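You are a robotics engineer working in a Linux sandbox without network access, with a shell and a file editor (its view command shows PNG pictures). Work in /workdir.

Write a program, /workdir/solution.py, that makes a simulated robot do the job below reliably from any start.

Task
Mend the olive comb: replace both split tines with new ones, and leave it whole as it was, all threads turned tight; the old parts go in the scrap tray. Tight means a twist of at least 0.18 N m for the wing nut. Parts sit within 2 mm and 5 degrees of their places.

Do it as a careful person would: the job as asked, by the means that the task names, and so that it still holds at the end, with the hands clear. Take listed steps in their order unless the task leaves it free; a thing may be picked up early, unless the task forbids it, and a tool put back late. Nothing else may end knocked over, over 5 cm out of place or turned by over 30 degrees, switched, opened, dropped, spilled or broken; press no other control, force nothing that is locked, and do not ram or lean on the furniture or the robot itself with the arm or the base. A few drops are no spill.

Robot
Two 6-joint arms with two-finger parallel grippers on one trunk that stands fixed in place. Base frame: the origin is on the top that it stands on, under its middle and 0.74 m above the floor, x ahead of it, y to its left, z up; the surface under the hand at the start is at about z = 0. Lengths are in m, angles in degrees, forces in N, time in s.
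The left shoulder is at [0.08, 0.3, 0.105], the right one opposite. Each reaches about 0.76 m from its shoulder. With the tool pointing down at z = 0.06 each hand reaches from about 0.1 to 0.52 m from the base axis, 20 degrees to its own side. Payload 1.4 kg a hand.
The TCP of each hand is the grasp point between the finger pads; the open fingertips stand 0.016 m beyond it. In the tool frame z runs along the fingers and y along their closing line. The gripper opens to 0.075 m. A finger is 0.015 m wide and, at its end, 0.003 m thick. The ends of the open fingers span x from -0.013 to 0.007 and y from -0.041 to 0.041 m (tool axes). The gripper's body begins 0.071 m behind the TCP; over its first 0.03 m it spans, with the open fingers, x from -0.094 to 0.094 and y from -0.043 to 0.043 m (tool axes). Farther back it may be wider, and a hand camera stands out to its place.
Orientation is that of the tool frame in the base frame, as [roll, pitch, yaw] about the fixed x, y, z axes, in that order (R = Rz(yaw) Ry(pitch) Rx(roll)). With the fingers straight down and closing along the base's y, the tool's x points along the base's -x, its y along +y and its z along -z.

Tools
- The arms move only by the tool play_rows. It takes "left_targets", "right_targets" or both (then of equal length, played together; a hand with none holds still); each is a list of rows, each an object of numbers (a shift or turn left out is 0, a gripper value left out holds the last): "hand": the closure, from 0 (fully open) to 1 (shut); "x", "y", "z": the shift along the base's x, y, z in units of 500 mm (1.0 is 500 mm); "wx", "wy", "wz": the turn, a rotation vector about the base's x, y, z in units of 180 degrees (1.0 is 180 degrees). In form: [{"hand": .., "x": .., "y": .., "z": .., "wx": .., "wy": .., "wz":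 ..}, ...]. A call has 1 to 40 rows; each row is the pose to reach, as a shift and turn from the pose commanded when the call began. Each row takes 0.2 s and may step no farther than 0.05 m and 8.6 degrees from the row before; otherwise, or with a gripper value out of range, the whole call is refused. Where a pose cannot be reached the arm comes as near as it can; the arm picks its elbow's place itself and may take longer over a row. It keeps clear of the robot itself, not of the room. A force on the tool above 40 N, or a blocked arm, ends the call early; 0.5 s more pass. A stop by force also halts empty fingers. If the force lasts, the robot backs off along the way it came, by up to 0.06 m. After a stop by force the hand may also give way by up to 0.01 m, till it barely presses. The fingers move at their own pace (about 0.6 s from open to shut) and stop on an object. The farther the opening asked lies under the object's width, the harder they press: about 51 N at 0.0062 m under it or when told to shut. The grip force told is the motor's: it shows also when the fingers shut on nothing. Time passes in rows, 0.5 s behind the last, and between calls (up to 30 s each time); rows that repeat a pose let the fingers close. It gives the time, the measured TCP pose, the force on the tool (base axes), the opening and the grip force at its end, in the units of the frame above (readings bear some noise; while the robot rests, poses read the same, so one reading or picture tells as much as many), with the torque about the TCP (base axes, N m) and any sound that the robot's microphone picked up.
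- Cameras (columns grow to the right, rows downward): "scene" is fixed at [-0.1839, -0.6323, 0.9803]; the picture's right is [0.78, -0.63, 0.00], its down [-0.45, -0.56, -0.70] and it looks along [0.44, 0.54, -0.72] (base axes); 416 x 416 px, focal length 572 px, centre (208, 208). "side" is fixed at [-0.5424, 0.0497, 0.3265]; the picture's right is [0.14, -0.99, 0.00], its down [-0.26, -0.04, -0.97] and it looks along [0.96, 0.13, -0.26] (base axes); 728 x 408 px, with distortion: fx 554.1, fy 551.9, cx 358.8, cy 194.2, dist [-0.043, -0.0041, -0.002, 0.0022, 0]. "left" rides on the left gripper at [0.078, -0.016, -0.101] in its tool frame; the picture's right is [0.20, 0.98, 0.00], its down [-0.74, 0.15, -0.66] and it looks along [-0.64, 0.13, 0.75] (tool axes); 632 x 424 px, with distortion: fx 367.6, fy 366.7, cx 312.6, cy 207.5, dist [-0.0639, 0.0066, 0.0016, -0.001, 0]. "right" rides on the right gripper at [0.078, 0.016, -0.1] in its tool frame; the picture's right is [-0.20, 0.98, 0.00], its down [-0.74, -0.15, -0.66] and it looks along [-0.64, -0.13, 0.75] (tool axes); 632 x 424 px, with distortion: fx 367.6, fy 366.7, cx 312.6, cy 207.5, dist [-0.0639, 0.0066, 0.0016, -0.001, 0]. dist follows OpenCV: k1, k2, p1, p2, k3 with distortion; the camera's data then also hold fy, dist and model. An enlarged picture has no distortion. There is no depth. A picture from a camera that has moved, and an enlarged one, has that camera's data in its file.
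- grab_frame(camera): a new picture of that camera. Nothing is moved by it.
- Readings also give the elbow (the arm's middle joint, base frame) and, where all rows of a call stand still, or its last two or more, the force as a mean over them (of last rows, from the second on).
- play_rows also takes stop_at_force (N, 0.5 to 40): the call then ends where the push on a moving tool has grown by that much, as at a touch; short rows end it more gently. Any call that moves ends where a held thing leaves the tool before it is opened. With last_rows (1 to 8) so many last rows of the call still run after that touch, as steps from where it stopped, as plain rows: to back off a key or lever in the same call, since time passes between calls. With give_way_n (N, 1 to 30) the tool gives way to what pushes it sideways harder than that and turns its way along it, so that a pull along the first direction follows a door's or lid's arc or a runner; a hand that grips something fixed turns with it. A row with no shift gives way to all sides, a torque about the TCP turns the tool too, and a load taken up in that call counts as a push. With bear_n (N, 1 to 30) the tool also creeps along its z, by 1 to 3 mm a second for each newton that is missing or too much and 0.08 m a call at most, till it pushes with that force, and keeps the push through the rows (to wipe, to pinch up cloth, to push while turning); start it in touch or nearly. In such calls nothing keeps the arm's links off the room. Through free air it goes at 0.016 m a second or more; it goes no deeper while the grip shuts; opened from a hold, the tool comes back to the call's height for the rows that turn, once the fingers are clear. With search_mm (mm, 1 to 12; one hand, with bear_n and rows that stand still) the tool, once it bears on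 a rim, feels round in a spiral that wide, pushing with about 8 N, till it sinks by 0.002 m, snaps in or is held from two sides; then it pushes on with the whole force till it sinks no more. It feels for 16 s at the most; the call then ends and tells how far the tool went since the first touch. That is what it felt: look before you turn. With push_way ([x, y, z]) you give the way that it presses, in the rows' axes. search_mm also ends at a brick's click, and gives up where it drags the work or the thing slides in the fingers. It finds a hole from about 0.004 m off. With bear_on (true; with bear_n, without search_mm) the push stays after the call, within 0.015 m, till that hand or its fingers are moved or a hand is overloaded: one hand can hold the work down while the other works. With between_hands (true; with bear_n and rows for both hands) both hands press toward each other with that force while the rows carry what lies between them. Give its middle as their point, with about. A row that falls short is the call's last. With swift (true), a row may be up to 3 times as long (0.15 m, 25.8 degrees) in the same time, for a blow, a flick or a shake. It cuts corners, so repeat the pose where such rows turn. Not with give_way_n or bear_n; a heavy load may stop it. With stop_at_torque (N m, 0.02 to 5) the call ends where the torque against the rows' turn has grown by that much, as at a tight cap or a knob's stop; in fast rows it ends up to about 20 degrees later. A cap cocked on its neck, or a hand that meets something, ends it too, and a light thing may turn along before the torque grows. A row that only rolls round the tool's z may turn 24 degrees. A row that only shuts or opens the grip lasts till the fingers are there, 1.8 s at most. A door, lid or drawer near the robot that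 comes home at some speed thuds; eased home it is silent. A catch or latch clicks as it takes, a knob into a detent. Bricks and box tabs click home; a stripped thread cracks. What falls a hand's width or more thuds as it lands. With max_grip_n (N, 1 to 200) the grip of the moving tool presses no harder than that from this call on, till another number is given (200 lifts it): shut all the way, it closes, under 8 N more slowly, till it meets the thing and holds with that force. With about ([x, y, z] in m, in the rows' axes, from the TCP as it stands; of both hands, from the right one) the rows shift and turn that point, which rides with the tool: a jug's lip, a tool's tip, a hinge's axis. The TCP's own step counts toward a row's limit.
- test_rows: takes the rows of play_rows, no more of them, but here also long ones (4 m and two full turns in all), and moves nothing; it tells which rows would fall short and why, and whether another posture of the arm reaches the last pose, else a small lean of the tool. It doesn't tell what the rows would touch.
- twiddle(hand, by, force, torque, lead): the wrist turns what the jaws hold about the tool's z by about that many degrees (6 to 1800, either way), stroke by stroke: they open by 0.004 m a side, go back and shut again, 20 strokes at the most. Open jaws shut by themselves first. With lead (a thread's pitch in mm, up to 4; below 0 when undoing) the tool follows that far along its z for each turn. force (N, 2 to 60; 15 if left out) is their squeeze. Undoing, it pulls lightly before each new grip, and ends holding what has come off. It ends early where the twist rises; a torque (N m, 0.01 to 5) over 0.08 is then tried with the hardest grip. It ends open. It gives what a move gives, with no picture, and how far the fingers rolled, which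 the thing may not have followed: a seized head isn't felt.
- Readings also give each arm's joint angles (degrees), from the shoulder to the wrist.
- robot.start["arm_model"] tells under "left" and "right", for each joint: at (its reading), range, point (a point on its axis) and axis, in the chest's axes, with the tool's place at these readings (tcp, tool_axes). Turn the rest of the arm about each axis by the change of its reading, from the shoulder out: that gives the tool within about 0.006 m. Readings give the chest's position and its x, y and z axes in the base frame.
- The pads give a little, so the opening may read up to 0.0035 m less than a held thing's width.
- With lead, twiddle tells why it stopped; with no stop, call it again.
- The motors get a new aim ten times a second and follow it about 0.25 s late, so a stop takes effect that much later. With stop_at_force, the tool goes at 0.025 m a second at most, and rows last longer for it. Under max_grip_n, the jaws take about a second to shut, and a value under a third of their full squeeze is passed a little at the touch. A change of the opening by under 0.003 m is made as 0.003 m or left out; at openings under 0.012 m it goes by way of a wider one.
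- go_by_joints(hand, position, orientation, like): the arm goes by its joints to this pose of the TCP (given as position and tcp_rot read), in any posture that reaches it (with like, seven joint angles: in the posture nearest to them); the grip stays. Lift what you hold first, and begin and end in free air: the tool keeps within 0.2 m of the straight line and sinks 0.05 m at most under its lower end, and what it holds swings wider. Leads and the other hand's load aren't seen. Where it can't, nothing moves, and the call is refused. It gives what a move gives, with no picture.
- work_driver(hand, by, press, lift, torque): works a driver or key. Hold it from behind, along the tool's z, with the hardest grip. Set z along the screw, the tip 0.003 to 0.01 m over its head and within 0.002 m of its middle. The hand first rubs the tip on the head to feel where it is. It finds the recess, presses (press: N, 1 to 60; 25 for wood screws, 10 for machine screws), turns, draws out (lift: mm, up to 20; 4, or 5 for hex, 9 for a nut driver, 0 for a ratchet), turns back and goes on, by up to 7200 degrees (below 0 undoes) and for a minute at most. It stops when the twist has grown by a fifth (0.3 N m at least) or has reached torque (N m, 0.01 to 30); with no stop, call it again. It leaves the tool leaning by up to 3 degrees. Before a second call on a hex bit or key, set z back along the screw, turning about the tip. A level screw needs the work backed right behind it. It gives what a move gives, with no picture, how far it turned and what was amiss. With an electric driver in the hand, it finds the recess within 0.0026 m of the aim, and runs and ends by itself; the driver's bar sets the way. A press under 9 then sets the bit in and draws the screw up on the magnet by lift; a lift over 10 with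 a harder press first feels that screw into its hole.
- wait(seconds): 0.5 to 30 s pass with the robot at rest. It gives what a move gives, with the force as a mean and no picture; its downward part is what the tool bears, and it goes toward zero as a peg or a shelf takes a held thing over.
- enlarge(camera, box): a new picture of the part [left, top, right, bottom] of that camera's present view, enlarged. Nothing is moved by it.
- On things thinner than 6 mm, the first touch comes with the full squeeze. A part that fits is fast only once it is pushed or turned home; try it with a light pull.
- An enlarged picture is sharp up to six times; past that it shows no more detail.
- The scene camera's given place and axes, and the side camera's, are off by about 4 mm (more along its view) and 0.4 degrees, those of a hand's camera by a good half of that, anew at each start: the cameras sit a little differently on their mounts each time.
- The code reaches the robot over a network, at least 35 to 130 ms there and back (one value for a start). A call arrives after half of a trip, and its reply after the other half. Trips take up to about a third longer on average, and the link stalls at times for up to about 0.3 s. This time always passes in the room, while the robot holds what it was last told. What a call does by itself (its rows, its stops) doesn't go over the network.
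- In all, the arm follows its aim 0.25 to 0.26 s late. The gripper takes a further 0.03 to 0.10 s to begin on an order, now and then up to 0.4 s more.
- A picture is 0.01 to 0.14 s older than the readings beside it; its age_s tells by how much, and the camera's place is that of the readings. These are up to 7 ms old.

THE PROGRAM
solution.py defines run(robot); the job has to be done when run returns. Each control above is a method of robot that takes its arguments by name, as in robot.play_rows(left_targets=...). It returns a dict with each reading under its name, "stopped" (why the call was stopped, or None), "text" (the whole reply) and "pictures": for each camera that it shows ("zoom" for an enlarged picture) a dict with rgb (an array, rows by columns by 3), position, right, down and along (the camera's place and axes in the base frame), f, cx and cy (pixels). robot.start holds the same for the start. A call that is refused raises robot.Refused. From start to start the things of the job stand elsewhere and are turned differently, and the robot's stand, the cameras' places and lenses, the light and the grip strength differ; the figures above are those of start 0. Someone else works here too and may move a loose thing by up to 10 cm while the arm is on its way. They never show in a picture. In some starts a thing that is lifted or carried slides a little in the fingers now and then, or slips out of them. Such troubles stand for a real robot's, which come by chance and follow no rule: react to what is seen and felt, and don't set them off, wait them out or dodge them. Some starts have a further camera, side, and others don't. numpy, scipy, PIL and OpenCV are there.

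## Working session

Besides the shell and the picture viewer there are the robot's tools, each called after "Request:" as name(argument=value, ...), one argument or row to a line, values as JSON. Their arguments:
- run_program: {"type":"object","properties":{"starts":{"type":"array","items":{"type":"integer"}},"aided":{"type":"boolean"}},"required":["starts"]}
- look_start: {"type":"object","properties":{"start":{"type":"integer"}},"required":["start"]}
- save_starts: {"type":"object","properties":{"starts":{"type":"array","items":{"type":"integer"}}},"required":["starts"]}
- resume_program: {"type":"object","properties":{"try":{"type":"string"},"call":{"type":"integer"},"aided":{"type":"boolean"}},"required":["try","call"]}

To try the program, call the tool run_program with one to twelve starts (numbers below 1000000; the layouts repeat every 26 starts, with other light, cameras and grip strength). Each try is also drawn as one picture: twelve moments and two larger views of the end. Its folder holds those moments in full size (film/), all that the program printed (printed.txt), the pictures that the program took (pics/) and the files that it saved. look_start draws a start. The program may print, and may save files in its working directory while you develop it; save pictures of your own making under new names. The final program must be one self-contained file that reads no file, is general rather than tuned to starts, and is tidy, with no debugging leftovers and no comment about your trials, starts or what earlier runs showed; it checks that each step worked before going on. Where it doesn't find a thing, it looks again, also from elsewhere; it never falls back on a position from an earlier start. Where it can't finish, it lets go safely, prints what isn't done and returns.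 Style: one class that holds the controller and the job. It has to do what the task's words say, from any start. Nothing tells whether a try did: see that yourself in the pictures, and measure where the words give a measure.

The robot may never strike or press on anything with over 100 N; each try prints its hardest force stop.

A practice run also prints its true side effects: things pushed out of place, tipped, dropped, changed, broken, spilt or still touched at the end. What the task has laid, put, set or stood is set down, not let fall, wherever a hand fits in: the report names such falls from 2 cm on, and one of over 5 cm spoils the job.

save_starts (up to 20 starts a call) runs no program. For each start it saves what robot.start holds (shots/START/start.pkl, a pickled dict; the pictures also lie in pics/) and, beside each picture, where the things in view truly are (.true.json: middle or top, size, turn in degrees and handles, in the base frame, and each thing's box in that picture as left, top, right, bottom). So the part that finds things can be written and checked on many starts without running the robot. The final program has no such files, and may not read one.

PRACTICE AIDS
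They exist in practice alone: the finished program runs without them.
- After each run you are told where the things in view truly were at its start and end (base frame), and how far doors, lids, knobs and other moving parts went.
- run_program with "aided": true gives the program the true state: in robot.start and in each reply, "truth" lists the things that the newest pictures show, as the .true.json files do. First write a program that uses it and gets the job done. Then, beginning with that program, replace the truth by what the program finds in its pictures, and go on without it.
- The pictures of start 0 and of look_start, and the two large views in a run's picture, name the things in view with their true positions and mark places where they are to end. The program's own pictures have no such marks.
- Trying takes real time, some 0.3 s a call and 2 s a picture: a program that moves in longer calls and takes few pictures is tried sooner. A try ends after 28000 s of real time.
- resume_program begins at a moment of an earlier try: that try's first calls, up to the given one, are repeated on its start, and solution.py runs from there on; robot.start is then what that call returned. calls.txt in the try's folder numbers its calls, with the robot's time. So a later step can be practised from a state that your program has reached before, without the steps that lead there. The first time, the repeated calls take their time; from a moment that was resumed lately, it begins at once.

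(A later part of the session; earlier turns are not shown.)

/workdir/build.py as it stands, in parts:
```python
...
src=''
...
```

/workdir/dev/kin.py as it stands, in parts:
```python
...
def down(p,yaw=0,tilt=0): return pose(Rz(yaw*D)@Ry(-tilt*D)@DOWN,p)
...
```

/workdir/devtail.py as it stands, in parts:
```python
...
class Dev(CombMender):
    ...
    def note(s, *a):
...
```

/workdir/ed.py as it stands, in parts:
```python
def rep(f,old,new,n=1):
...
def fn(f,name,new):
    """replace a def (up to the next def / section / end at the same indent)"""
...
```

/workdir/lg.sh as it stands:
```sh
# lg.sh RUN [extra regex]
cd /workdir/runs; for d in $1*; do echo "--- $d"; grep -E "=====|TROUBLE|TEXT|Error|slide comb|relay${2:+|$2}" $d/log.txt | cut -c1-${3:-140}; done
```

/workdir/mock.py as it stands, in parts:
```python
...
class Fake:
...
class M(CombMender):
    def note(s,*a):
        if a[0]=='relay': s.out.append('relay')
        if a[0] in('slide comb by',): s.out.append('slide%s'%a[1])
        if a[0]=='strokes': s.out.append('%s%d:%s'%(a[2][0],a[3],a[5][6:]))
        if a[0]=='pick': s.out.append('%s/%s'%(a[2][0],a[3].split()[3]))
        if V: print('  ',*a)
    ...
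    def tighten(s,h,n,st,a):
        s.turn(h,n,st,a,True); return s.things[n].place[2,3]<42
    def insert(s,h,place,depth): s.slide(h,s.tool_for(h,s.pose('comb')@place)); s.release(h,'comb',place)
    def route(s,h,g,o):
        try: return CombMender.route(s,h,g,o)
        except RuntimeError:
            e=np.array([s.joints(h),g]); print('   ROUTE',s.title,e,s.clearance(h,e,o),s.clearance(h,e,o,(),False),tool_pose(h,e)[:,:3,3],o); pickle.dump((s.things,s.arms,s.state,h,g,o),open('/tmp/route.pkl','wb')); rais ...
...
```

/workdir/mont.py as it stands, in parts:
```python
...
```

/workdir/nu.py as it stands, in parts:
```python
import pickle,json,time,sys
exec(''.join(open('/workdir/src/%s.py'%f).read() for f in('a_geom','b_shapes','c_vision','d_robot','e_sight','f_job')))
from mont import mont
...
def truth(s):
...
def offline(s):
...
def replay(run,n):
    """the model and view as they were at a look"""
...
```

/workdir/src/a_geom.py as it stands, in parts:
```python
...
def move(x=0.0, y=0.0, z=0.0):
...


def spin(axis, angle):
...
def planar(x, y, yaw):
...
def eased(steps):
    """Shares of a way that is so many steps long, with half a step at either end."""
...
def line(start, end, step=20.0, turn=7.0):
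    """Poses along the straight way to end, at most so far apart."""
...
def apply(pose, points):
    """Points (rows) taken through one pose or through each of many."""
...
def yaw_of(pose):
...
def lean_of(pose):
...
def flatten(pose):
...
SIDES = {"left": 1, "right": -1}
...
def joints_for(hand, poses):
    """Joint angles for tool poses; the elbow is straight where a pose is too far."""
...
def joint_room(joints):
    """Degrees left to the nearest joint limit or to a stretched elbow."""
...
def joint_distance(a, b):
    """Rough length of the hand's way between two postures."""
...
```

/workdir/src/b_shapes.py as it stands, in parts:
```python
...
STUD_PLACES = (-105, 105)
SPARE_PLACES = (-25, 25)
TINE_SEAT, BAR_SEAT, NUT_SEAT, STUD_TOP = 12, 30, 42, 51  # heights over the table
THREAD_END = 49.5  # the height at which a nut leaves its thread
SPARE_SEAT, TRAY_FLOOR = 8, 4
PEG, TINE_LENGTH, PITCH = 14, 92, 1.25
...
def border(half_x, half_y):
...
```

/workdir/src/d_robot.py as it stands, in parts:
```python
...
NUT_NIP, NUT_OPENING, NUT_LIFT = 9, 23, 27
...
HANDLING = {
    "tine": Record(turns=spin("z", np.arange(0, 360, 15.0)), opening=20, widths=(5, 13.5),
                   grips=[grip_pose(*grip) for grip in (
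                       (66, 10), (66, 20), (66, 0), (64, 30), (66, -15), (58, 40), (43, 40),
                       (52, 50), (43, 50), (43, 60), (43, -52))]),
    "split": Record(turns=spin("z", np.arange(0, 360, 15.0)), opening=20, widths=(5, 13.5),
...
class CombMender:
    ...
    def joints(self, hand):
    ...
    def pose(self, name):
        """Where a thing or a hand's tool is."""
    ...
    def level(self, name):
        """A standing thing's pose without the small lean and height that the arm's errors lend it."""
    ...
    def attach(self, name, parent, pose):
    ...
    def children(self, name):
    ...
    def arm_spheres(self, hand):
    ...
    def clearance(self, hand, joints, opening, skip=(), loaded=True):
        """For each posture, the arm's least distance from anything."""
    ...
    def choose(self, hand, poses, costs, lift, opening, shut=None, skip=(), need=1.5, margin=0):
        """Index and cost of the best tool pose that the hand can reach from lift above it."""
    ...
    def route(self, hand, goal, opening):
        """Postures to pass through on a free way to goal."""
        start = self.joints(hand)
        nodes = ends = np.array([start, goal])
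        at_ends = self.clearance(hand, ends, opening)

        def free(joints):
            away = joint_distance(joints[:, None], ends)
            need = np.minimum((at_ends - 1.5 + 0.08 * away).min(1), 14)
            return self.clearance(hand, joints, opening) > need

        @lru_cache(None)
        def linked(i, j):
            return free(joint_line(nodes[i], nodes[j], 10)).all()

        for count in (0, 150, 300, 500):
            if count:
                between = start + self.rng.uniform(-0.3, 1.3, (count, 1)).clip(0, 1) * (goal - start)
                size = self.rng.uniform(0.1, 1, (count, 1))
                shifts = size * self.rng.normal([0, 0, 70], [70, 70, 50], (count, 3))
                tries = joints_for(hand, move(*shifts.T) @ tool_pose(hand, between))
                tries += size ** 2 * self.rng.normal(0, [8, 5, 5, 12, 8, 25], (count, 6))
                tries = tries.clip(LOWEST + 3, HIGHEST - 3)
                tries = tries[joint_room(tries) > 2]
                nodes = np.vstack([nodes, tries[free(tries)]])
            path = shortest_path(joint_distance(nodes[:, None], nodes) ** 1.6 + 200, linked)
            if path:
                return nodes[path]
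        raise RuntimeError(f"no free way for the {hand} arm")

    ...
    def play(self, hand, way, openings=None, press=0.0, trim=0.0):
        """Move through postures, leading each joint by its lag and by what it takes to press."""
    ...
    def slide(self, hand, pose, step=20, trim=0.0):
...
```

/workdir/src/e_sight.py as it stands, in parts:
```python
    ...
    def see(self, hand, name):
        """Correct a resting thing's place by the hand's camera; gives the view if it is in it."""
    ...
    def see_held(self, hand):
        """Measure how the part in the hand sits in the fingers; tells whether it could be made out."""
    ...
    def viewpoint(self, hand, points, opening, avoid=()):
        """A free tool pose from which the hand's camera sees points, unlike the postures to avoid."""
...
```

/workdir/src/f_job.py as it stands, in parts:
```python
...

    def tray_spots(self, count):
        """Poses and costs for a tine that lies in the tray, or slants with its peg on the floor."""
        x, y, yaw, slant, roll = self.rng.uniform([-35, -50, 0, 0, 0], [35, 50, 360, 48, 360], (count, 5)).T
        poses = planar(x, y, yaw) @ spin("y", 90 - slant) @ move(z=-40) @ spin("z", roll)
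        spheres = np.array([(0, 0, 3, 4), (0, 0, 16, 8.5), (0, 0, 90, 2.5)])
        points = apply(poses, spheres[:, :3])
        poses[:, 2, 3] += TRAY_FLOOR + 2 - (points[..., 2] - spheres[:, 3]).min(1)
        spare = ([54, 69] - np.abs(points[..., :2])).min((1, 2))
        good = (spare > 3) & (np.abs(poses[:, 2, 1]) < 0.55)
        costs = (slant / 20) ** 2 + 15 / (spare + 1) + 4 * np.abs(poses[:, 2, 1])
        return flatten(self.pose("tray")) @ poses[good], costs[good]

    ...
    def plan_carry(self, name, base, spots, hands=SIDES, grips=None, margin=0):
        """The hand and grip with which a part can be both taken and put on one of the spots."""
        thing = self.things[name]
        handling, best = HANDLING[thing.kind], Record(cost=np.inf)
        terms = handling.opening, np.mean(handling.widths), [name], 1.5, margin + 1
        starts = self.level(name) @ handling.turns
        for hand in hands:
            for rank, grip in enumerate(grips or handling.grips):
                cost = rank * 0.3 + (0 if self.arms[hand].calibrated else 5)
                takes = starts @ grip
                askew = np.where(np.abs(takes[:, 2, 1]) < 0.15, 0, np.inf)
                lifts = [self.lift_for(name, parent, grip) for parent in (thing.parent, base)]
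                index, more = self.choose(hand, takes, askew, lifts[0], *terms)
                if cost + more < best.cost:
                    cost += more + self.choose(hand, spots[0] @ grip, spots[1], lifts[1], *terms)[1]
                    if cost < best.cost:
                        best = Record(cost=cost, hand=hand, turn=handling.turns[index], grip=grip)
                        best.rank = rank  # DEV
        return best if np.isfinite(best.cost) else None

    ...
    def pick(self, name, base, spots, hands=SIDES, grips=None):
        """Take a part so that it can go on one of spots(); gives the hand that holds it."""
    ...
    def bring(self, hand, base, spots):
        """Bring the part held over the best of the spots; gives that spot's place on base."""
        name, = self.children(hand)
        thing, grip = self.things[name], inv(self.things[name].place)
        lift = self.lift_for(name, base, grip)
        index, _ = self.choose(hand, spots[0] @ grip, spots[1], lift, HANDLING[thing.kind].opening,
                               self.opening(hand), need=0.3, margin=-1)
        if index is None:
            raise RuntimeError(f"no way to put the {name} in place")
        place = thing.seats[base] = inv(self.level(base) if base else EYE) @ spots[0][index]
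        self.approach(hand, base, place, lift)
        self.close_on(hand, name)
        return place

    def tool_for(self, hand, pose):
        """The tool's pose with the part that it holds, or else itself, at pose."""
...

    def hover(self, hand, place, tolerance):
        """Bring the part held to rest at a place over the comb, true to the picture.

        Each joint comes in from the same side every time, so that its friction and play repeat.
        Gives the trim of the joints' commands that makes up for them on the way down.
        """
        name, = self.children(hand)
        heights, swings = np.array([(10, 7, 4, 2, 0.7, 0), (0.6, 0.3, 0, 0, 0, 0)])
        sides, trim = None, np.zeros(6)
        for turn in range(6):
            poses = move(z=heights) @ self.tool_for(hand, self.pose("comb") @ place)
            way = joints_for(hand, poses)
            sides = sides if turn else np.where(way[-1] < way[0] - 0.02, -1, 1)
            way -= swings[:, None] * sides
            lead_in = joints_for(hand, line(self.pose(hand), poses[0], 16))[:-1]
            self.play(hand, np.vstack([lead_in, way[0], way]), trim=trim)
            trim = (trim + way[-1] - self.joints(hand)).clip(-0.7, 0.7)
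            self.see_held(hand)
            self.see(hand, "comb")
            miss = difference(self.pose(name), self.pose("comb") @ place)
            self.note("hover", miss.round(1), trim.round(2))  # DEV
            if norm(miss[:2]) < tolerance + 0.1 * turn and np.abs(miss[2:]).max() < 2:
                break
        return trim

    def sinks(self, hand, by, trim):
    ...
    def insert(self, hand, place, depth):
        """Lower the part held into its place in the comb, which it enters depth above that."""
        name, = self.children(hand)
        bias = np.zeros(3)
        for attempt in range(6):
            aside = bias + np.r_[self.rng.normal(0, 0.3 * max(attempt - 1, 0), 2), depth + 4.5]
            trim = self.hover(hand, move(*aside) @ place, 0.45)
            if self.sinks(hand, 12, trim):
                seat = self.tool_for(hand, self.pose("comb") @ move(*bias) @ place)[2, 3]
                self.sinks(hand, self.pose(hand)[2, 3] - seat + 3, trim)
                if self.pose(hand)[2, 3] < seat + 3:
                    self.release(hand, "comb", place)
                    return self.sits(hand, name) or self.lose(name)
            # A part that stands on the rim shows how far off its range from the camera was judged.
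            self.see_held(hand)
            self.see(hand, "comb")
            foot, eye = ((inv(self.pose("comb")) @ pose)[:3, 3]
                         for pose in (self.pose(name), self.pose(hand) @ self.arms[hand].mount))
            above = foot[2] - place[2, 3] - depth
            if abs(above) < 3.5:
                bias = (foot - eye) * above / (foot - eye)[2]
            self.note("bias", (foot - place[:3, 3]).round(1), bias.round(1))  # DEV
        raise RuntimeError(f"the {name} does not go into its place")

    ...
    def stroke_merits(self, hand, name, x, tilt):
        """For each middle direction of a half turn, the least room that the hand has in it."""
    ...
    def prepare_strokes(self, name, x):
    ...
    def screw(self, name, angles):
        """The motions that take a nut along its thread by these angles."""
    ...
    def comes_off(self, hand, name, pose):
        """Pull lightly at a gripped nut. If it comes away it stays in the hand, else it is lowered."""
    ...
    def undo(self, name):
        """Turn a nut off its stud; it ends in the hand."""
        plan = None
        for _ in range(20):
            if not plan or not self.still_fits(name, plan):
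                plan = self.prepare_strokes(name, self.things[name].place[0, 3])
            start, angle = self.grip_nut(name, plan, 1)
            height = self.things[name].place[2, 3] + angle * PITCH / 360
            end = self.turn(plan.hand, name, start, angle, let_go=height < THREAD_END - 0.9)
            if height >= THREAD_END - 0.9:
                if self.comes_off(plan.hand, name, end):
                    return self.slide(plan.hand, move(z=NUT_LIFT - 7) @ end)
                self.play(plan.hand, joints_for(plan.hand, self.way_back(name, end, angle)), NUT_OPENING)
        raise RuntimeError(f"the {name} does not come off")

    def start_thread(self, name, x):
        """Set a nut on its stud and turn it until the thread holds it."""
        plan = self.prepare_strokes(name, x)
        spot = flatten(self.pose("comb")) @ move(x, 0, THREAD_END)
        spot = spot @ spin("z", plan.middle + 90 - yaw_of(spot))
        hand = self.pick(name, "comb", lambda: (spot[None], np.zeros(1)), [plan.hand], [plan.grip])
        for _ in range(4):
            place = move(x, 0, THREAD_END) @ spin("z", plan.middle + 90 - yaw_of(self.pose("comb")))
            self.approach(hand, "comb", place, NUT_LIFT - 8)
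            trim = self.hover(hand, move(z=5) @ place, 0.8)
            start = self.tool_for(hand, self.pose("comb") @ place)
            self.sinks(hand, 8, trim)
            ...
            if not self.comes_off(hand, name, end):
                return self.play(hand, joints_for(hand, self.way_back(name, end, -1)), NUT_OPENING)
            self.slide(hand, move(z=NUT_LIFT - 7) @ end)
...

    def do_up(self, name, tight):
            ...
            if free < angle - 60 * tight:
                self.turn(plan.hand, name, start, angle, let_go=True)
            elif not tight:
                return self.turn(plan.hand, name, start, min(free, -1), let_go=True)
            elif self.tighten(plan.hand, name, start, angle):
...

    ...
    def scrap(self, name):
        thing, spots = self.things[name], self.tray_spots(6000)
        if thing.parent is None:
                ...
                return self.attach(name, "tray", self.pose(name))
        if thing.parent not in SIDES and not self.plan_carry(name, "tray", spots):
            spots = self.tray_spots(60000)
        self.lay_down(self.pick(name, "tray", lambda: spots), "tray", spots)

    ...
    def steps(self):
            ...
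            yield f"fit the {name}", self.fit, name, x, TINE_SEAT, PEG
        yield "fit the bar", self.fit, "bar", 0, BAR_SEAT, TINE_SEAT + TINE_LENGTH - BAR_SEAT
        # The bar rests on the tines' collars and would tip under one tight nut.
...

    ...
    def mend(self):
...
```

```bash
cd /workdir && grep EXP runs/026*/log.txt
```

```text
345 496 EXP A [1.  1.2 0.8 0.7 1.9 1.2 1.1 2.2] 0.17 lag [0.29 0.32 0.45 0.3  0.23 0.17] [0.1  0.12 0.22 0.23 0.09 0.14]
362 516 EXP B [2.4 1.4 0.4 0.4 1.  0.8 0.9 2.3] 0.12 lag [0.29 0.21 0.18 0.09 0.27 0.19] [0.14 0.1  0.24 0.22 0.1  0.16]
379 530 EXP C [1.3 2.3 0.9 1.6 1.6 0.7 0.6 1.1] 0.17 lag [0.24 0.49 0.17 0.11 0.37 0.2 ] [0.09 0.15 0.42 0.36 0.13 0.12]
396 546 EXP D [1.4 2.5 0.5 1.7 0.9 0.4 0.4 1. ] 0.14 lag [0.32 0.18 0.2  0.13 0.38 0.28] [0.11 0.11 0.37 0.29 0.06 0.15]
413 559 EXP E [1.3 4.9 2.3 1.2 1.3 2.7 1.3 3. ] 0.1 lag [0.12 0.1  0.58 0.04 0.39 0.11] [0.18 0.08 0.32 0.32 0.13 0.2 ]
```

```bash
cd /workdir && cat > e1.py <<'E'
from ed import *
fn('f_job','hover','''
    def hover(self, hand, place, tolerance):
        """Bring the part held to rest at a place over the comb, true to the picture.

        It comes from above each time, so that the joints' play is taken up for the way on down.
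        Gives the trim of the joints' commands that makes up for their friction there.
        """
        name, = self.children(hand)
        ends = np.outer(STUD_PLACES, [name == "bar", 0, 0])
        trim = np.zeros(6)
        for turn in range(10):
            target = self.tool_for(hand, self.pose("comb") @ place)
            poses = move(z=np.array([8, 5, 2.5, 0.8, 0])) @ target
            way = joints_for(hand, np.vstack([line(self.pose(hand), poses[0], 12), poses]))
            self.play(hand, way, trim=trim)
            trim = (trim + 0.6 * (way[-1] - self.joints(hand))).clip(-0.7, 0.7)
            if turn % 3 == 0:
                self.see_held(hand)
            self.see(hand, "comb")
            miss = apply(inv(self.pose("comb")) @ self.pose(name), ends) - apply(place, ends)
            self.note("hover", miss.round(1).ravel()[:6 if name == "bar" else 3])  # DEV
            if norm(miss * [1, 1, 0.15], axis=1).max() < tolerance * (1 + turn / 10):
                break
        return trim + 0.4 * (way[-1] - self.joints(hand))
''')
rep('f_job','trim = self.hover(hand, move(*aside) @ place, 0.45)','trim = self.hover(hand, move(*aside) @ place, 0.7 if name == "bar" else 0.5)')
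rep('f_job','self.hover(hand, move(z=5) @ place, 0.8)','self.hover(hand, move(z=5) @ place, 1.0)')
rep('f_job','BAR_SEAT, TINE_SEAT + TINE_LENGTH - BAR_SEAT','BAR_SEAT, STUD_TOP - BAR_SEAT')
E
python3 e1.py; grep -n "def turn" -A22 src/f_job.py
```

```text
308:    def turn(self, hand, name, start, angle, let_go=False):
309-        """Turn a gripped nut, pressing lightly so that the comb stays; gives the tool's end pose."""
310-        motions = self.screw(name, eased(abs(angle) / 15) * angle)
311-        way = np.vstack([motions, motions[-1:]]) @ start
312-        press, openings, end = [4] * len(motions) + [0], [0] * len(way), way[-1]
313-        if let_go:
314-            away = self.way_back(name, end, angle)
315-            way, press = np.vstack([way, away]), press + [0] * len(away)
316-            openings += [NUT_OPENING] * len(away)
317-        self.play(hand, joints_for(hand, way), openings, press)
318-        self.attach(name, "comb", motions[-1] @ self.pose(name))
319-        return end
320-
321-    def way_back(self, name, end, angle):
322-        """Poses that open the hand on a nut, rise over its wings and turn half a turn back."""
323-        top = move(z=NUT_LIFT) @ end
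324-        back = self.screw(name, -np.sign(angle) * 180 * eased(180 / 23)) @ top
325-        return np.vstack([[end, end], line(end, top, NUT_LIFT), back])
326-
327-    def comes_off(self, hand, name, pose):
328-        """Pull lightly at a gripped nut. If it comes away it stays in the hand, else it is lowered."""
329-        place = self.things[name].place
330-        self.attach(name, hand, self.pose(name))
```

```bash
cd /workdir && cat > e1.py <<'E'
from ed import *
fn('f_job','turn','''
    def turn(self, hand, name, start, angle, back=None):
        """Turn a gripped nut, pressing lightly so that the comb stays; gives the tool's end pose.

        With an angle for back, the hand then lets go, rises and turns by that for the next stroke.
        """
        motions = self.screw(name, eased(abs(angle) / 15) * angle)
        way = np.vstack([motions, motions[-1:]]) @ start
        press, openings, end = [4] * len(motions) + [0], [0] * len(way), way[-1]
        if back is not None:
            away = self.way_back(name, end, back)
            way, press = np.vstack([way, away]), press + [0] * len(away)
            openings += [NUT_OPENING] * len(away)
        self.play(hand, joints_for(hand, way), openings, press)
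        self.attach(name, "comb", motions[-1] @ self.pose(name))
        return end
''')
fn('f_job','way_back','''
    def way_back(self, name, end, angle):
        """Poses that open the hand on a nut, rise over its wings and turn there by the angle."""
        top = move(z=NUT_LIFT) @ end
        back = self.screw(name, angle * eased(abs(angle) / 23)) @ top
        return np.vstack([[end, end], line(end, top, NUT_LIFT), back])
''')
rep('f_job','''        away = self.way_back(name, end, angle)
        self.play(hand, joints_for(hand, away[:4] if tight else away), NUT_OPENING)
''','''        self.play(hand, joints_for(hand, self.way_back(name, end, 0 if tight else 180)), NUT_OPENING)
''')
rep('f_job','''            end = self.turn(plan.hand, name, start, angle, let_go=height < THREAD_END - 0.9)
            if height >= THREAD_END - 0.9:
                if self.comes_off(plan.hand, name, end):
                    return self.slide(plan.hand, move(z=NUT_LIFT - 7) @ end)
                self.play(plan.hand, joints_for(plan.hand, self.way_back(name, end, angle)), NUT_OPENING)
''','''            if height < THREAD_END - 0.9:
                self.turn(plan.hand, name, start, angle, -180)
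                continue
            end = self.turn(plan.hand, name, start, angle)
            if self.comes_off(plan.hand, name, end):
                return self.slide(plan.hand, move(z=NUT_LIFT - 7) @ end)
            self.play(plan.hand, joints_for(plan.hand, self.way_back(name, end, -180)), NUT_OPENING)
''')
rep('f_job','self.way_back(name, end, -1)','self.way_back(name, end, 180)')
rep('f_job','self.turn(plan.hand, name, start, angle, let_go=True)','self.turn(plan.hand, name, start, angle, 180)')
rep('f_job','self.turn(plan.hand, name, start, min(free, -1), let_go=True)','self.turn(plan.hand, name, start, min(free, -1), 0)')
E
python3 e1.py; python3 build.py resume=025_start4:383
```

```text
resume 025_start4 383
2026 lines
```

Request:
resume_program(
  try="025_start4",
  call=383,
  aided=true,
)

```text
start 4: the program ran to its end; ended at 888 s after 258 calls; force stops 0; side effects: none; picture: runs/027_start4/film.png
truly, at the start (base frame, m): olive comb middle [0.329, 0.002, 0.026], turned -93.0 degrees; tine middle [0.336, 0.119, 0.058], turned -93.0 degrees; tine middle [0.275, 0.265, 0.054], turned -90.0 degrees; tine middle [0.333, 0.072, 0.058], turned -93.0 degrees; tine middle [0.331, 0.048, 0.058], turned -93.0 degrees; tine middle [0.275, 0.215, 0.054], turned -90.0 degrees; tine middle [0.329, 0.0, 0.058], turned -93.0 degrees; keeper bar middle [0.332, 0.06, 0.036], turned -93.0 degrees; wing nut middle [0.338, 0.164, 0.053], turned -93.0 degrees; wing nut middle [0.326, -0.045, 0.053], turned -93.0 degrees; split tine middle [0.334, 0.096, 0.058], turned -93.0 degrees; split tine middle [0.33, 0.024, 0.058], turned -93.0 degrees; scrap tray top [0.35, -0.386, 0.004], turned -85.0 degrees; scrap tray middle [0.35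, -0.386, 0.014], turned -85.0 degrees; leaflet middle [0.554, -0.053, 0.133], turned -102.0 degrees
truly, at the end (base frame, m): olive comb middle [0.32, -0.002, 0.026], turned -94.0 degrees; tine middle [0.328, 0.116, 0.058], turned -89.0 degrees; tine middle [0.327, 0.092, 0.058], turned -89.0 degrees; tine middle [0.325, 0.068, 0.058], turned -92.0 degrees; tine middle [0.323, 0.044, 0.058], turned -92.0 degrees; tine middle [0.322, 0.02, 0.058], turned -98.0 degrees; tine middle [0.32, -0.004, 0.058], turned -93.0 degrees; keeper bar middle [0.324, 0.056, 0.036], turned -94.0 degrees; wing nut middle [0.331, 0.161, 0.053], turned 180.0 degrees; wing nut middle [0.317, -0.049, 0.053], turned -73.0 degrees; split tine middle [0.307, -0.389, 0.01], turned 141.0 degrees; split tine middle [0.372, -0.383, 0.01], turned 172.0 degrees; scrap tray top [0.349, -0.386, 0.004], turned -85.0 degrees; scrap tray middle [0.349, -0.386, 0.014], turned -85.0 degrees
The comb is mended.
```

```bash
cd /workdir && bash lg.sh 027 "hover|sinks|bias|pull|tighten|height 4[123]" 260 | head -90
```

```text
--- 027_start4
383 528 ===== fit the bar cpu 0
397 542 hover [ 0.2  0.5  0.6  0.2  0.6 -0.4]
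398 544 sinks 12 [ 0.2  0.8  0.7 -0.   0.  -0. ] [-0.3, -0.2, 0.5]
399 545 sinks 15.898823879068374 [ 0.6  0.3 -2.6 -0.1 -0.1  0.1] [-0.2, -1.0, 4.1]
404 549 ===== run down the first nut cpu 1
418 563 hover [-0.7 -0.1  1.3]
419 564 sinks 8 [-0.6  0.5 -1.3  0.1 -0.  -0. ] [0.3, -1.0, 3.7]
422 569 pull first nut 48.9 -> 51.1
469 654 height 43.71 seen 43.60
474 664 height 43.05 seen 42.93
481 676 height 42.38 seen 42.31
484 681 ===== tighten the second nut cpu 4
500 696 hover [-0.9  1.2 -1.8]
502 699 hover [-0.5  0.3 -0.5]
503 700 sinks 8 [-0.2  0.8 -3.6  0.3  0.1  0. ] [5.1, -4.9, 3.9]
506 705 pull second nut 48.9 -> 49.1
553 784 height 43.99 seen 43.95
561 796 height 43.35 seen 43.29
567 807 height 42.71 seen 42.69
584 824 tighten second nut z 42.7 16:0.11 32:0.06 48:0.06 64:0.03 80:0.06 96:0.07 112:0.07 128:0.07 144:0.03 160:0.10 176:0.08 180:0.09
587 828 height 42.07 seen 42.04
602 843 tighten second nut z 42.1 16:0.09 32:0.06 48:0.06 64:0.06 80:0.08 96:0.08 112:0.08 128:0.09 144:0.08 160:0.08 176:0.07 181:0.11
605 848 height 41.44 seen 41.45
621 863 tighten second nut z 41.4 16:0.10 32:0.09 48:0.08 64:0.13 80:0.19 86:0.07 102:0.29 108:0.36 114:0.44
623 866 ===== tighten the first nut cpu 8
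625 870 height 42.30 seen 42.55
627 871 height 42.38 seen 42.54
638 882 tighten first nut z 42.4 16:0.11 32:0.22 38:0.30 44:0.29 50:0.28 56:0.33 62:0.34 68:0.43
640 885 ===== put the comb back in its place cpu 9
641 888 ===== end
```

```bash
cd /workdir && cat > t.py <<'E'
from nu import *
import os
run='runs/027_start4'
log=pickle.load(open(run+'/calls.pkl','rb'))
last=None; s=''
for n,k,a,r in log:
    if n<500 or 'truth' not in r: continue
    nuts=sorted([(round(t['centre'][1]*1000),round(t['centre'][2]*1000)-11,int(t['yaw'])) for t in r['truth'] if t['name']=='wing nut'])
    bar=[(round(t['centre'][2]*1000),t['tilt']) for t in r['truth'] if t['name']=='keeper bar']
    z=([q[1:] for q in nuts],bar)
    if z!=last and len(nuts)==2: s+=f'{n}:{z[0][0]}{z[0][1] if n>600 else ""}{bar[0] if bar and bar[0]!=(36,0) else ""} '
    last=z
print(s.replace(', ',','))
E
python3 t.py; grep height runs/027_start4/log.txt | awk '{printf "%s:%s/%s ", $1,$4,$6}'
```

```text
500:(52,25) 501:(53,25) 503:(49,27) 504:(49,-156) 505:(54,-156)(39,2) 507:(49,-156) 515:(48,18) 521:(47,-162) 527:(47,18) 532:(46,-162) 538:(46,18) 543:(45,18) 544:(45,-161) 551:(45,-162) 552:(44,18) 560:(44,-162) 566:(43,18) 573:(43,2) 574:(43,-14) 575:(43,-29) 576:(43,-45) 577:(43,-61) 578:(43,-77) 579:(43,-93) 580:(43,-109) 581:(42,-125) 582:(42,-141) 583:(42,-157) 584:(42,-162) 591:(42,-177) 592:(42,167) 593:(42,151) 594:(42,135) 595:(42,119) 596:(42,103) 597:(42,87) 598:(42,71) 599:(42,56) 600:(42,40) 601:(42,24)(43,-138) 602:(42,19)(43,-138) 613:(42,3)(43,-138) 614:(42,-13)(43,-138) 615:(42,-28)(43,-138) 616:(42,-44)(43,-138) 617:(41,-54)(43,-138) 618:(41,-55)(43,-138) 619:(41,-63)(43,-138) 620:(41,-68)(43,-138) 621:(41,-73)(43,-138) 631:(41,-73)(43,-139) 632:(41,-73)(42,-147) 633:(41,-72)(42,-152) 634:(42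,-72)(42,-158) 635:(42,-72)(42,-163) 636:(42,-72)(42,-169) 637:(42,-72)(42,-174) 638:(42,-73)(43,-180) 639:(42,-73)(42,180) 
426:48.86/48.65 431:48.18/48.07 439:47.52/47.45 444:46.87/46.79 452:46.22/46.17 456:45.58/45.59 461:44.96/44.94 465:44.33/44.35 469:43.71/43.60 474:43.05/42.93 481:42.38/42.31 509:48.86/48.51 511:48.76/48.51 516:48.03/47.78 522:47.33/47.07 528:46.63/46.43 533:45.94/45.84 539:45.29/45.23 545:44.64/44.56 553:43.99/43.95 561:43.35/43.29 567:42.71/42.69 587:42.07/42.04 605:41.44/41.45 625:42.30/42.55 627:42.38/42.54 
```

View /workdir/runs/027_start4/film.png

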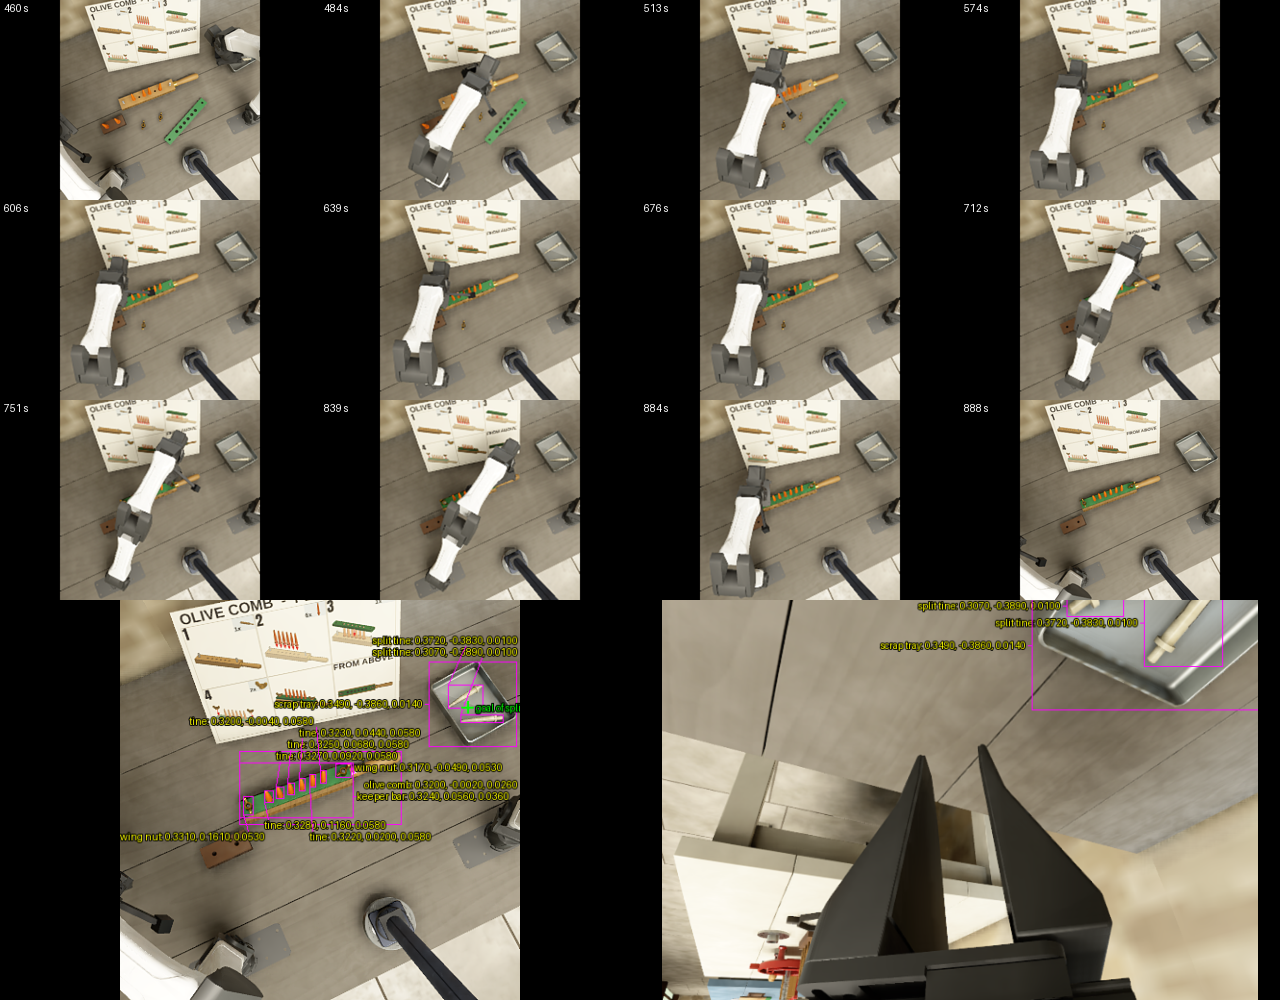

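```bash
cd /workdir && cat > e1.py <<'E'
from ed import *
rep('b_shapes','= 12, 30, 42, 51 ','= 12, 30, 41.7, 51 ')
E
python3 e1.py; cat > t.py <<'E'
from nu import *
m,v=replay('024_start4',705)
m.room=np.vstack([m.arm_spheres(h) for h in SIDES]); m0=offline(4); m.room=m0.room; m.leaflet_doubt=8
m.things['second nut'].place=None
h='left'; print(m.joints(h), m.clearance(h,m.joints(h)[None],75), m.pose(h)[:3,3])
for i in range(10):
    area=np.c_[border(90,90)[::3]+(326,-45),np.zeros(10)]
    P=m.viewpoint(h,area,75,[m.joints(h)]); g=joints_for(h,P); t=time.time()
    try: r=len(m.route(h,g,75))
    except RuntimeError: r='FAIL'
    print(g.round(),m.clearance(h,g[None],75),r,round(time.time()-t,1))
E
python3 t.py
```

```text
[-83.68  15.21  97.32  60.59  48.07  97.64] [30.] [251.87 -43.59 170.38]
[-107.  -35.  136.   67.   59.  100.] [23.34] 3 0.1
[-87.  29.  97.  53.  67.  70.] [30.] 2 0.0
[-14.  28.  90.  67. -62. -69.] [30.] 4 0.2
[-18.  11. 101.  58. -57. -69.] [30.] 3 0.2
[-87.  34.  91.  81.  63. 100.] [30.] 2 0.0
[-21.  13. 100.  49. -45. -97.] [30.] 3 0.2
[-14.  12. 106.  52. -59. -67.] [30.] 4 0.2
[-85.  39.  82.  67.  64.  76.] [30.] 2 0.0
[-21.  30.  87.  56. -58. -69.] [28.94] 3 0.2
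[-19.  18.  97.  65. -57. -55.] [23.19] 3 0.2
```

```bash
cd /workdir && python3 - <<'E'
s=open('mock.py').read()
s=s.replace("s.turn(h,n,st,a,True); return s.things[n].place[2,3]<42","s.turn(h,n,st,a,180); return s.things[n].place[2,3]<41.7")
s=s.replace("    def route(s,h,g,o):","    def hover(s,h,p,t): s.slide(h,s.tool_for(h,s.pose('comb')@p)); return 0\n    def route(s,h,g,o):")
open('mock.py','w').write(s)
E
cat mockall.sh; python3 build.py troubles=4; timeout 570 bash mockall.sh 2>&1 | cut -c1-230
```

```text
cd /workdir; for s in ${@:-$(seq 0 25)}; do echo $s; done | xargs -P2 -I{} sh -c 'OMP_NUM_THREADS=1 timeout 250 python3 mock.py {} > /tmp/mock_{}.txt 2>&1 || echo "{} timeout/crash" >> /tmp/mock_{}.txt'
for s in ${@:-$(seq 0 25)}; do grep -v "^The comb" /tmp/mock_$s.txt | uniq | tail -4| cut -c1-200; done
2026 lines
0 Pr[ 339 -253] l6:6.4 l18:3.4 l/1 l/0 l/0 l/5 l/3 l/1 l6:6.4 l/0 l6:6.4 l18:3.4 l/0 l18:3.4 l6:6.4 sim 652 cpu 11
1 Pr[ 373 -244] l18:3.2 l18:3.4 r/2 r/0 r/2 l/1 l/1 r/2 l18:3.2 l/0 l18:3.2 r18:3.5 relay l/0 r/0 r18:3.5 l18:3.2 sim 684 cpu 15
2 Pr[ 273 -302] l18:3.4 r18:0.9 l/2 r/0 r/0 l/1 l/3 l/2 l18:3.4 l/0 l18:3.4 r18:0.9 r/0 r18:0.9 l18:3.4 sim 653 cpu 10
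3 Pr[ 270 -339] l6:4.5 l18:3.2 l/1 l/0 l/0 l/1 l/1 l/1 l6:4.5 l/0 l6:4.5 l18:3.2 l/0 l18:3.2 l6:4.5 sim 650 cpu 14
4 Pr[ 195 -465] l18:3.2 l6:3.0 l/2 r/0 r/0 l/1 l/1 l/2 l18:3.2 l/0 l18:3.2 l6:3.0 l/0 l6:3.0 l18:3.2 sim 652 cpu 13
5 Pr[ 273 -302] slide[ -6. -13.   2.] l0:6.0 l18:3.2 l/0 l/0 l/0 l/3 l/3 l/0 l0:6.0 l/0 l0:6.0 l18:3.2 l/0 l18:3.2 l0:6.0 sim 661 cpu 12
6 Pl[292 213] slide[-10.  -7.  -9.] r18:3.2 r18:2.3 r/0 r/0 r/4 r/1 r/1 r/0 r18:3.2 r/0 r18:3.2 r18:2.3 r/0 r18:2.3 r18:3.2 sim 630 cpu 40
7 Pr[ 244 -409] slide[ 7. -9.  5.] l0:2.0 l18:2.3 l/0 l/0 l/3 l/1 l/1 l/0 l0:2.0 l/0 l0:2.0 l18:2.3 l/0 l18:2.3 l0:2.0 sim 655 cpu 18
Trouble: no way to carry the first nut
8 Pr[ 273 -302] slide[-19.   1.   3.] l6:2.5 l18:3.4 l/1 l/0 l/0 l/5 l/3 l/1 l6:2.5 l6:2.5 l6:2.5 l6:2.5 FAILED run down the first nut
9 Pr[ 273 -302] l6:5.9 l18:2.7 l/1 l/0 l/0 l/5 l/3 l/1 l6:5.9 l/0 l6:5.9 l18:2.7 l/0 l18:2.7 l6:5.9 sim 650 cpu 12
Trouble: no way to carry the first nut
10 Pr[ 270 -339] slide[-31.   4.   9.] l6:2.6 l18:2.9 l/1 l/0 l/0 l/5 l/3 l/1 l6:2.6 l6:2.6 l6:2.6 l6:2.6 FAILED run down the first nut
 [ -65.76   13.61   89.65   45.37   65.18   93.31]] [24.34 30.  ] [24.34 30.  ] [[179.33 143.5  120.17]
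 [374.8   13.35 276.38]] 75.0
Trouble: no free way for the left arm
11 Pr[ 195 -465] slide[16. -0. -3.] l18:2.2 l6:7.2 l/1 r/0 r/0 l/1 l/1 l/1 l18:2.2 l/0 l18:2.2 l6:7.2 l/0 l6:7.2 l18:2.2 sim 665 cpu 22
12 Pr[ 273 -302] slide[-36. -10.  10.] l6:3.5 l18:2.9 l/1 l/0 l/3 l/5 l/3 l/1 l6:3.5 l/0 l6:3.5 l18:2.9 l/0 l18:2.9 l6:3.5 sim 672 cpu 14
13 Pr[ 260 -375] l18:3.4 l18:3.2 l/0 l/0 l/0 l/5 l/3 l/0 l18:3.4 l/0 l18:3.4 l18:3.2 l/0 l18:3.2 l18:3.4 sim 648 cpu 11
14 timeout/crash
15 Pl[308 301] r18:3.2 r6:3.8 r/0 r/0 r/0 r/1 r/1 r/0 r18:3.2 r/0 r18:3.2 r6:3.8 r/0 r6:3.8 r18:3.2 sim 643 cpu 17
16 Pr[  58 -513] l18:3.3 r6:4.3 r/0 r/0 r/0 r/1 r/1 r/0 l18:3.3 l/0 r18:3.3 r6:4.3 r/0 r6:4.3 l18:3.3 sim 686 cpu 14
17 Pr[ 374 -247] l6:7.0 l18:2.4 l/1 l/0 l/0 l/3 l/1 l/1 l6:7.0 l/0 l6:7.0 l18:2.4 l/0 l18:2.4 l6:7.0 sim 646 cpu 10
18 Pr[ 270 -339] slide[15.  4. -3.] l18:2.0 l0:2.1 l/0 l/0 l/0 l/3 l/3 l/0 l18:2.0 l/0 l18:2.0 l0:2.1 l/0 l0:2.1 l18:2.0 sim 653 cpu 13
19 Pl[222 439] r6:2.5 l6:7.6 r/1 r/0 r/0 l/1 l/1 r/1 r6:2.5 r/0 r6:2.5 l6:7.6 l/0 l6:7.6 r6:2.5 sim 682 cpu 13
 [-44.19   2.42 100.21  62.98  14.04 -43.41]] [30.  10.3] [30.   18.27] [[272.45 265.5  128.16]
 [291.89  89.95 130.74]] 10.249999999999998
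Trouble: no free way for the left arm
20 Pr[ 378 -303] l18:3.4 l6:5.5 l/2 r/0 r/0 l/1 l/1 l/2 l18:3.4 l/0 l18:3.4 l6:5.5 l/0 l6:5.5 l18:3.4 sim 657 cpu 17
21 Pr[ 244 -409] l18:3.2 l18:3.2 l/2 l/3 l/0 l/1 l/1 l/0 l18:3.2 l/0 l18:3.2 l18:3.2 l/0 l18:3.2 l18:3.2 sim 642 cpu 12
22 Pr[ 273 -302] l6:7.0 l18:2.0 l/0 l/0 l/0 l/5 l/3 l/0 l6:7.0 l/0 l6:7.0 l18:2.0 l/0 l18:2.0 l6:7.0 sim 643 cpu 10
23 Pr[ 195 -465] l18:0.7 l6:7.2 l/1 r/0 r/0 l/1 l/1 l/1 l18:0.7 l/0 l18:0.7 l6:7.2 l/0 l6:7.2 l18:0.7 sim 662 cpu 15
24 Pr[ 270 -338] l18:3.4 l18:3.2 l/0 l/0 l/0 l/3 l/3 l/0 l18:3.4 l/0 l18:3.4 l18:3.2 l/0 l18:3.2 l18:3.4 sim 648 cpu 11
25 Pr[ 270 -338] l6:4.5 l18:3.4 l/1 l/0 l/0 l/5 l/3 l/1 l6:4.5 l/0 l6:4.5 l18:3.4 l/0 l18:3.4 l6:4.5 sim 653 cpu 9
```

```bash
cd /workdir
cat > t.py <<'E'
import sys; sys.argv=['x','99']
src=open('/workdir/mock.py').read().split("V='v' in sys.argv")[0]; exec(src); V=False
class Q(M):
    def start_thread(s,name,x):
        plan=s.prepare_strokes(name,x); h=plan.hand
        spot=flatten(s.pose('comb'))@move(x,0,THREAD_END); spot=spot@spin('z',plan.middle+90-yaw_of(spot))
        q=joints_for(h,move(z=np.array([0,27.]))@spot@plan.grip); print('plan',plan.tilt,plan.middle,'put',q.round(),joint_room(q).round(1),s.clearance(h,q,23,[name],False))
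        for t in HANDLING['nut'].turns:
            q=joints_for(h,move(z=np.array([0,45.]))@s.level(name)@t@plan.grip); print('take',joint_room(q).round(1),s.clearance(h,q,23,[name],False))
        print('merits',s.stroke_merits(h,name,x,plan.tilt).round(1)[s.stroke_merits(h,name,x,plan.tilt)>-3]); sys.exit()
r=Fake(8); m=r.m=Q(r); m.n=8; m.out=[]; m.nr=0; m.mend()
E
python3 t.py
```

```text
plan 6 -180.0 put [[ -11.   39.   65.   78.    6. -101.]
 [ -11.   39.   58.   84.    6. -101.]] [8.8 2.3] [ 9.79 21.86]
take [-32.4 -32.4] [ 1.62 30.  ]
take [38.3 28.4] [ 5.13 27.36]
merits [ 2.5  1.2 -1.8  0.4]
```

```bash
cd /workdir && cat > e1.py <<'E'
from ed import *
rep('f_job','''                    cost += more + self.choose(hand, spots[0] @ grip, spots[1], lifts[1], *terms)[1]
''','''                    cost += more
                    if spots:
                        cost += self.choose(hand, spots[0] @ grip, spots[1], lifts[1], *terms)[1]
''')
rep('f_job','''        spot = flatten(self.pose("comb")) @ move(x, 0, THREAD_END)
        spot = spot @ spin("z", plan.middle + 90 - yaw_of(spot))
        hand = self.pick(name, "comb", lambda: (spot[None], np.zeros(1)), [plan.hand], [plan.grip])
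''','''        hand = self.pick(name, "comb", lambda: None, [plan.hand], [plan.grip])
''')
rep('d_robot','''        def free(joints):
            away = joint_distance(joints[:, None], ends)
            need = np.minimum((at_ends - 1.5 + 0.08 * away).min(1), 14)
''','''        def free(joints):
            away = joint_distance(joints[:, None], ends)
            need = np.minimum((at_ends - 1.5 + away * wide / 175).min(1), wide)
''')
rep('d_robot','''        for count in (0, 150, 300, 500):
''','''        for count, wide in ((0, 14), (150, 14), (300, 11), (500, 8)):
            linked.cache_clear()
''')
E
python3 e1.py; cat > t.py <<'E'
from nu import *
for s in (6,14,15):
    T=truth(s); print(s,{k:(v[:2,3].round(),round(float(yaw_of(v)))) for k,v in T.items()}, [norm(T['tray'][:2,3]-[60,y]).round() for y in(300,-300)])
E
python3 t.py; python3 mont.py v/a.png 2 600 shots/14/pics/000_scene.png shots/6/pics/000_scene.png
```

```text
6 {'comb': (array([349., -30.]), -21), 'leaflet': (array([584., 258.]), 2), 'tray': (array([ 717., -124.]), 1), 'block': (array([160., -25.]), 0)} [np.float64(782.0), np.float64(680.0)]
14 {'comb': (array([391., 113.]), -9), 'leaflet': (array([569., 288.]), -5), 'tray': (array([ 746., -133.]), 30), 'block': (array([260., -25.]), 0)} [np.float64(811.0), np.float64(706.0)]
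15 {'comb': (array([ 265., -135.]), -19), 'leaflet': (array([641., 298.]), 3), 'tray': (array([562.,  35.]), 105), 'block': (array([260., -25.]), 0)} [np.float64(568.0), np.float64(604.0)]
```

View /workdir/v/a.png

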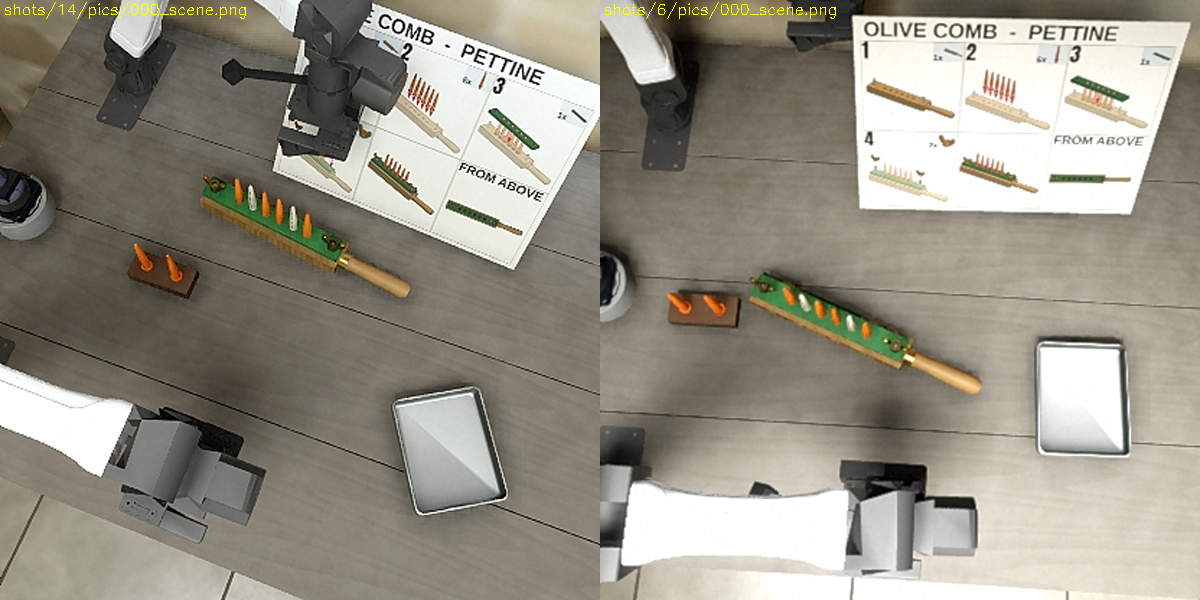

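```bash
cd /workdir && cat > e1.py <<'E'
from ed import *
fn('f_job','tray_spots','''
    def tray_spots(self):
        """Poses and costs for a tine that lies in the tray, or slants with its peg on the floor."""
        x, y, yaw, slant, roll = self.rng.uniform([-35, -50, 0, 0, 0], [35, 50, 360, 60, 360],
                                                  (150000, 5)).T
        poses = planar(x, y, yaw) @ spin("y", 90 - slant) @ move(z=-40) @ spin("z", roll)
        spheres = np.array([(0, 0, 3, 4), (0, 0, 16, 8.5), (0, 0, 90, 2.5)])
        points = apply(poses, spheres[:, :3])
        poses[:, 2, 3] += TRAY_FLOOR + 2 - (points[..., 2] - spheres[:, 3]).min(1)
        fallen = points[:, 0] + 85 * spin("z", yaw)[:, :3, 0]
        spare = ([54, 69] - np.abs(np.hstack([points, fallen[:, None]])[..., :2])).min((1, 2))
        good = (spare > 3) & (np.abs(poses[:, 2, 1]) < 0.55)
        costs = (slant / 20) ** 2 + 15 / (np.abs(spare) + 1) + 4 * np.abs(poses[:, 2, 1])
        poses, costs = flatten(self.pose("tray")) @ poses[good], costs[good]
        kept = np.zeros(len(poses), bool)
        for hand in SIDES:
            for grip in HANDLING["split"].grips:
                kept[np.flatnonzero(joint_room(joints_for(hand, poses @ grip)) > 3)[:900]] = True
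        return poses[kept], costs[kept]
''')
rep('f_job','self.things[name], self.tray_spots(6000)','self.things[name], self.tray_spots()')
rep('f_job','''        if thing.parent not in SIDES and not self.plan_carry(name, "tray", spots):
            spots = self.tray_spots(60000)
''','')
rep('f_job','''        place = thing.seats[base] =''','''        self.note("put", name, "lean %.0f" % lean_of(spots[0][index]), "cost %.1f" % spots[1][index])  # DEV
        place = thing.seats[base] =''')
E
python3 e1.py; sed -i "s/        if a\[0\]=='relay'/        if a[0]=='put' and 'tine' in a[1]: s.out.append('('+a[2][5:]+')')\n        if a[0]=='relay'/" mock.py; timeout 570 bash mockall.sh 14 6 15 8 10 0 1 4 | cut -c1-230
```

```text
14 timeout/crash
6 timeout/crash
15 Pl[308 301] r18:3.2 r6:3.8 r/0 r/0 (77) r/0 (71) r/1 r/1 r/0 r18:3.2 r/0 r18:3.2 r6:3.8 r/0 r6:3.8 r18:3.2 sim 642 cpu 13
8 Pr[ 273 -302] slide[-19.   1.   3.] l6:2.5 l18:3.4 l/1 l/0 (81) l/3 (64) l/5 l/3 l/1 l6:2.5 l/0 l6:2.5 l18:3.4 l/0 l18:3.4 l6:2.5 sim 663 cpu 12
10 Pr[ 270 -339] slide[-31.   4.   9.] l6:2.6 l18:2.9 l/1 l/2 (71) l/2 (60) l/5 l/3 l/1 l6:2.6 l/0 l6:2.6 l18:2.9 l/0 l18:2.9 l6:2.6 sim 657 cpu 15
0 Pr[ 339 -253] l6:6.4 l18:3.4 l/1 l/0 (80) l/0 (68) l/5 l/3 l/1 l6:6.4 l/0 l6:6.4 l18:3.4 l/0 l18:3.4 l6:6.4 sim 653 cpu 12
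1 Pr[ 373 -244] l18:3.2 l18:3.4 r/2 r/0 (77) r/2 (70) l/1 l/1 r/2 l18:3.2 l/0 l18:3.2 r18:3.5 relay l/1 r/0 r18:3.5 l18:3.2 sim 682 cpu 17
4 Pr[ 195 -465] l18:3.2 l6:3.0 l/2 r/0 (76) r/0 (71) l/1 l/1 l/2 l18:3.2 l/0 l18:3.2 l6:3.0 l/0 l6:3.0 l18:3.2 sim 655 cpu 17
```

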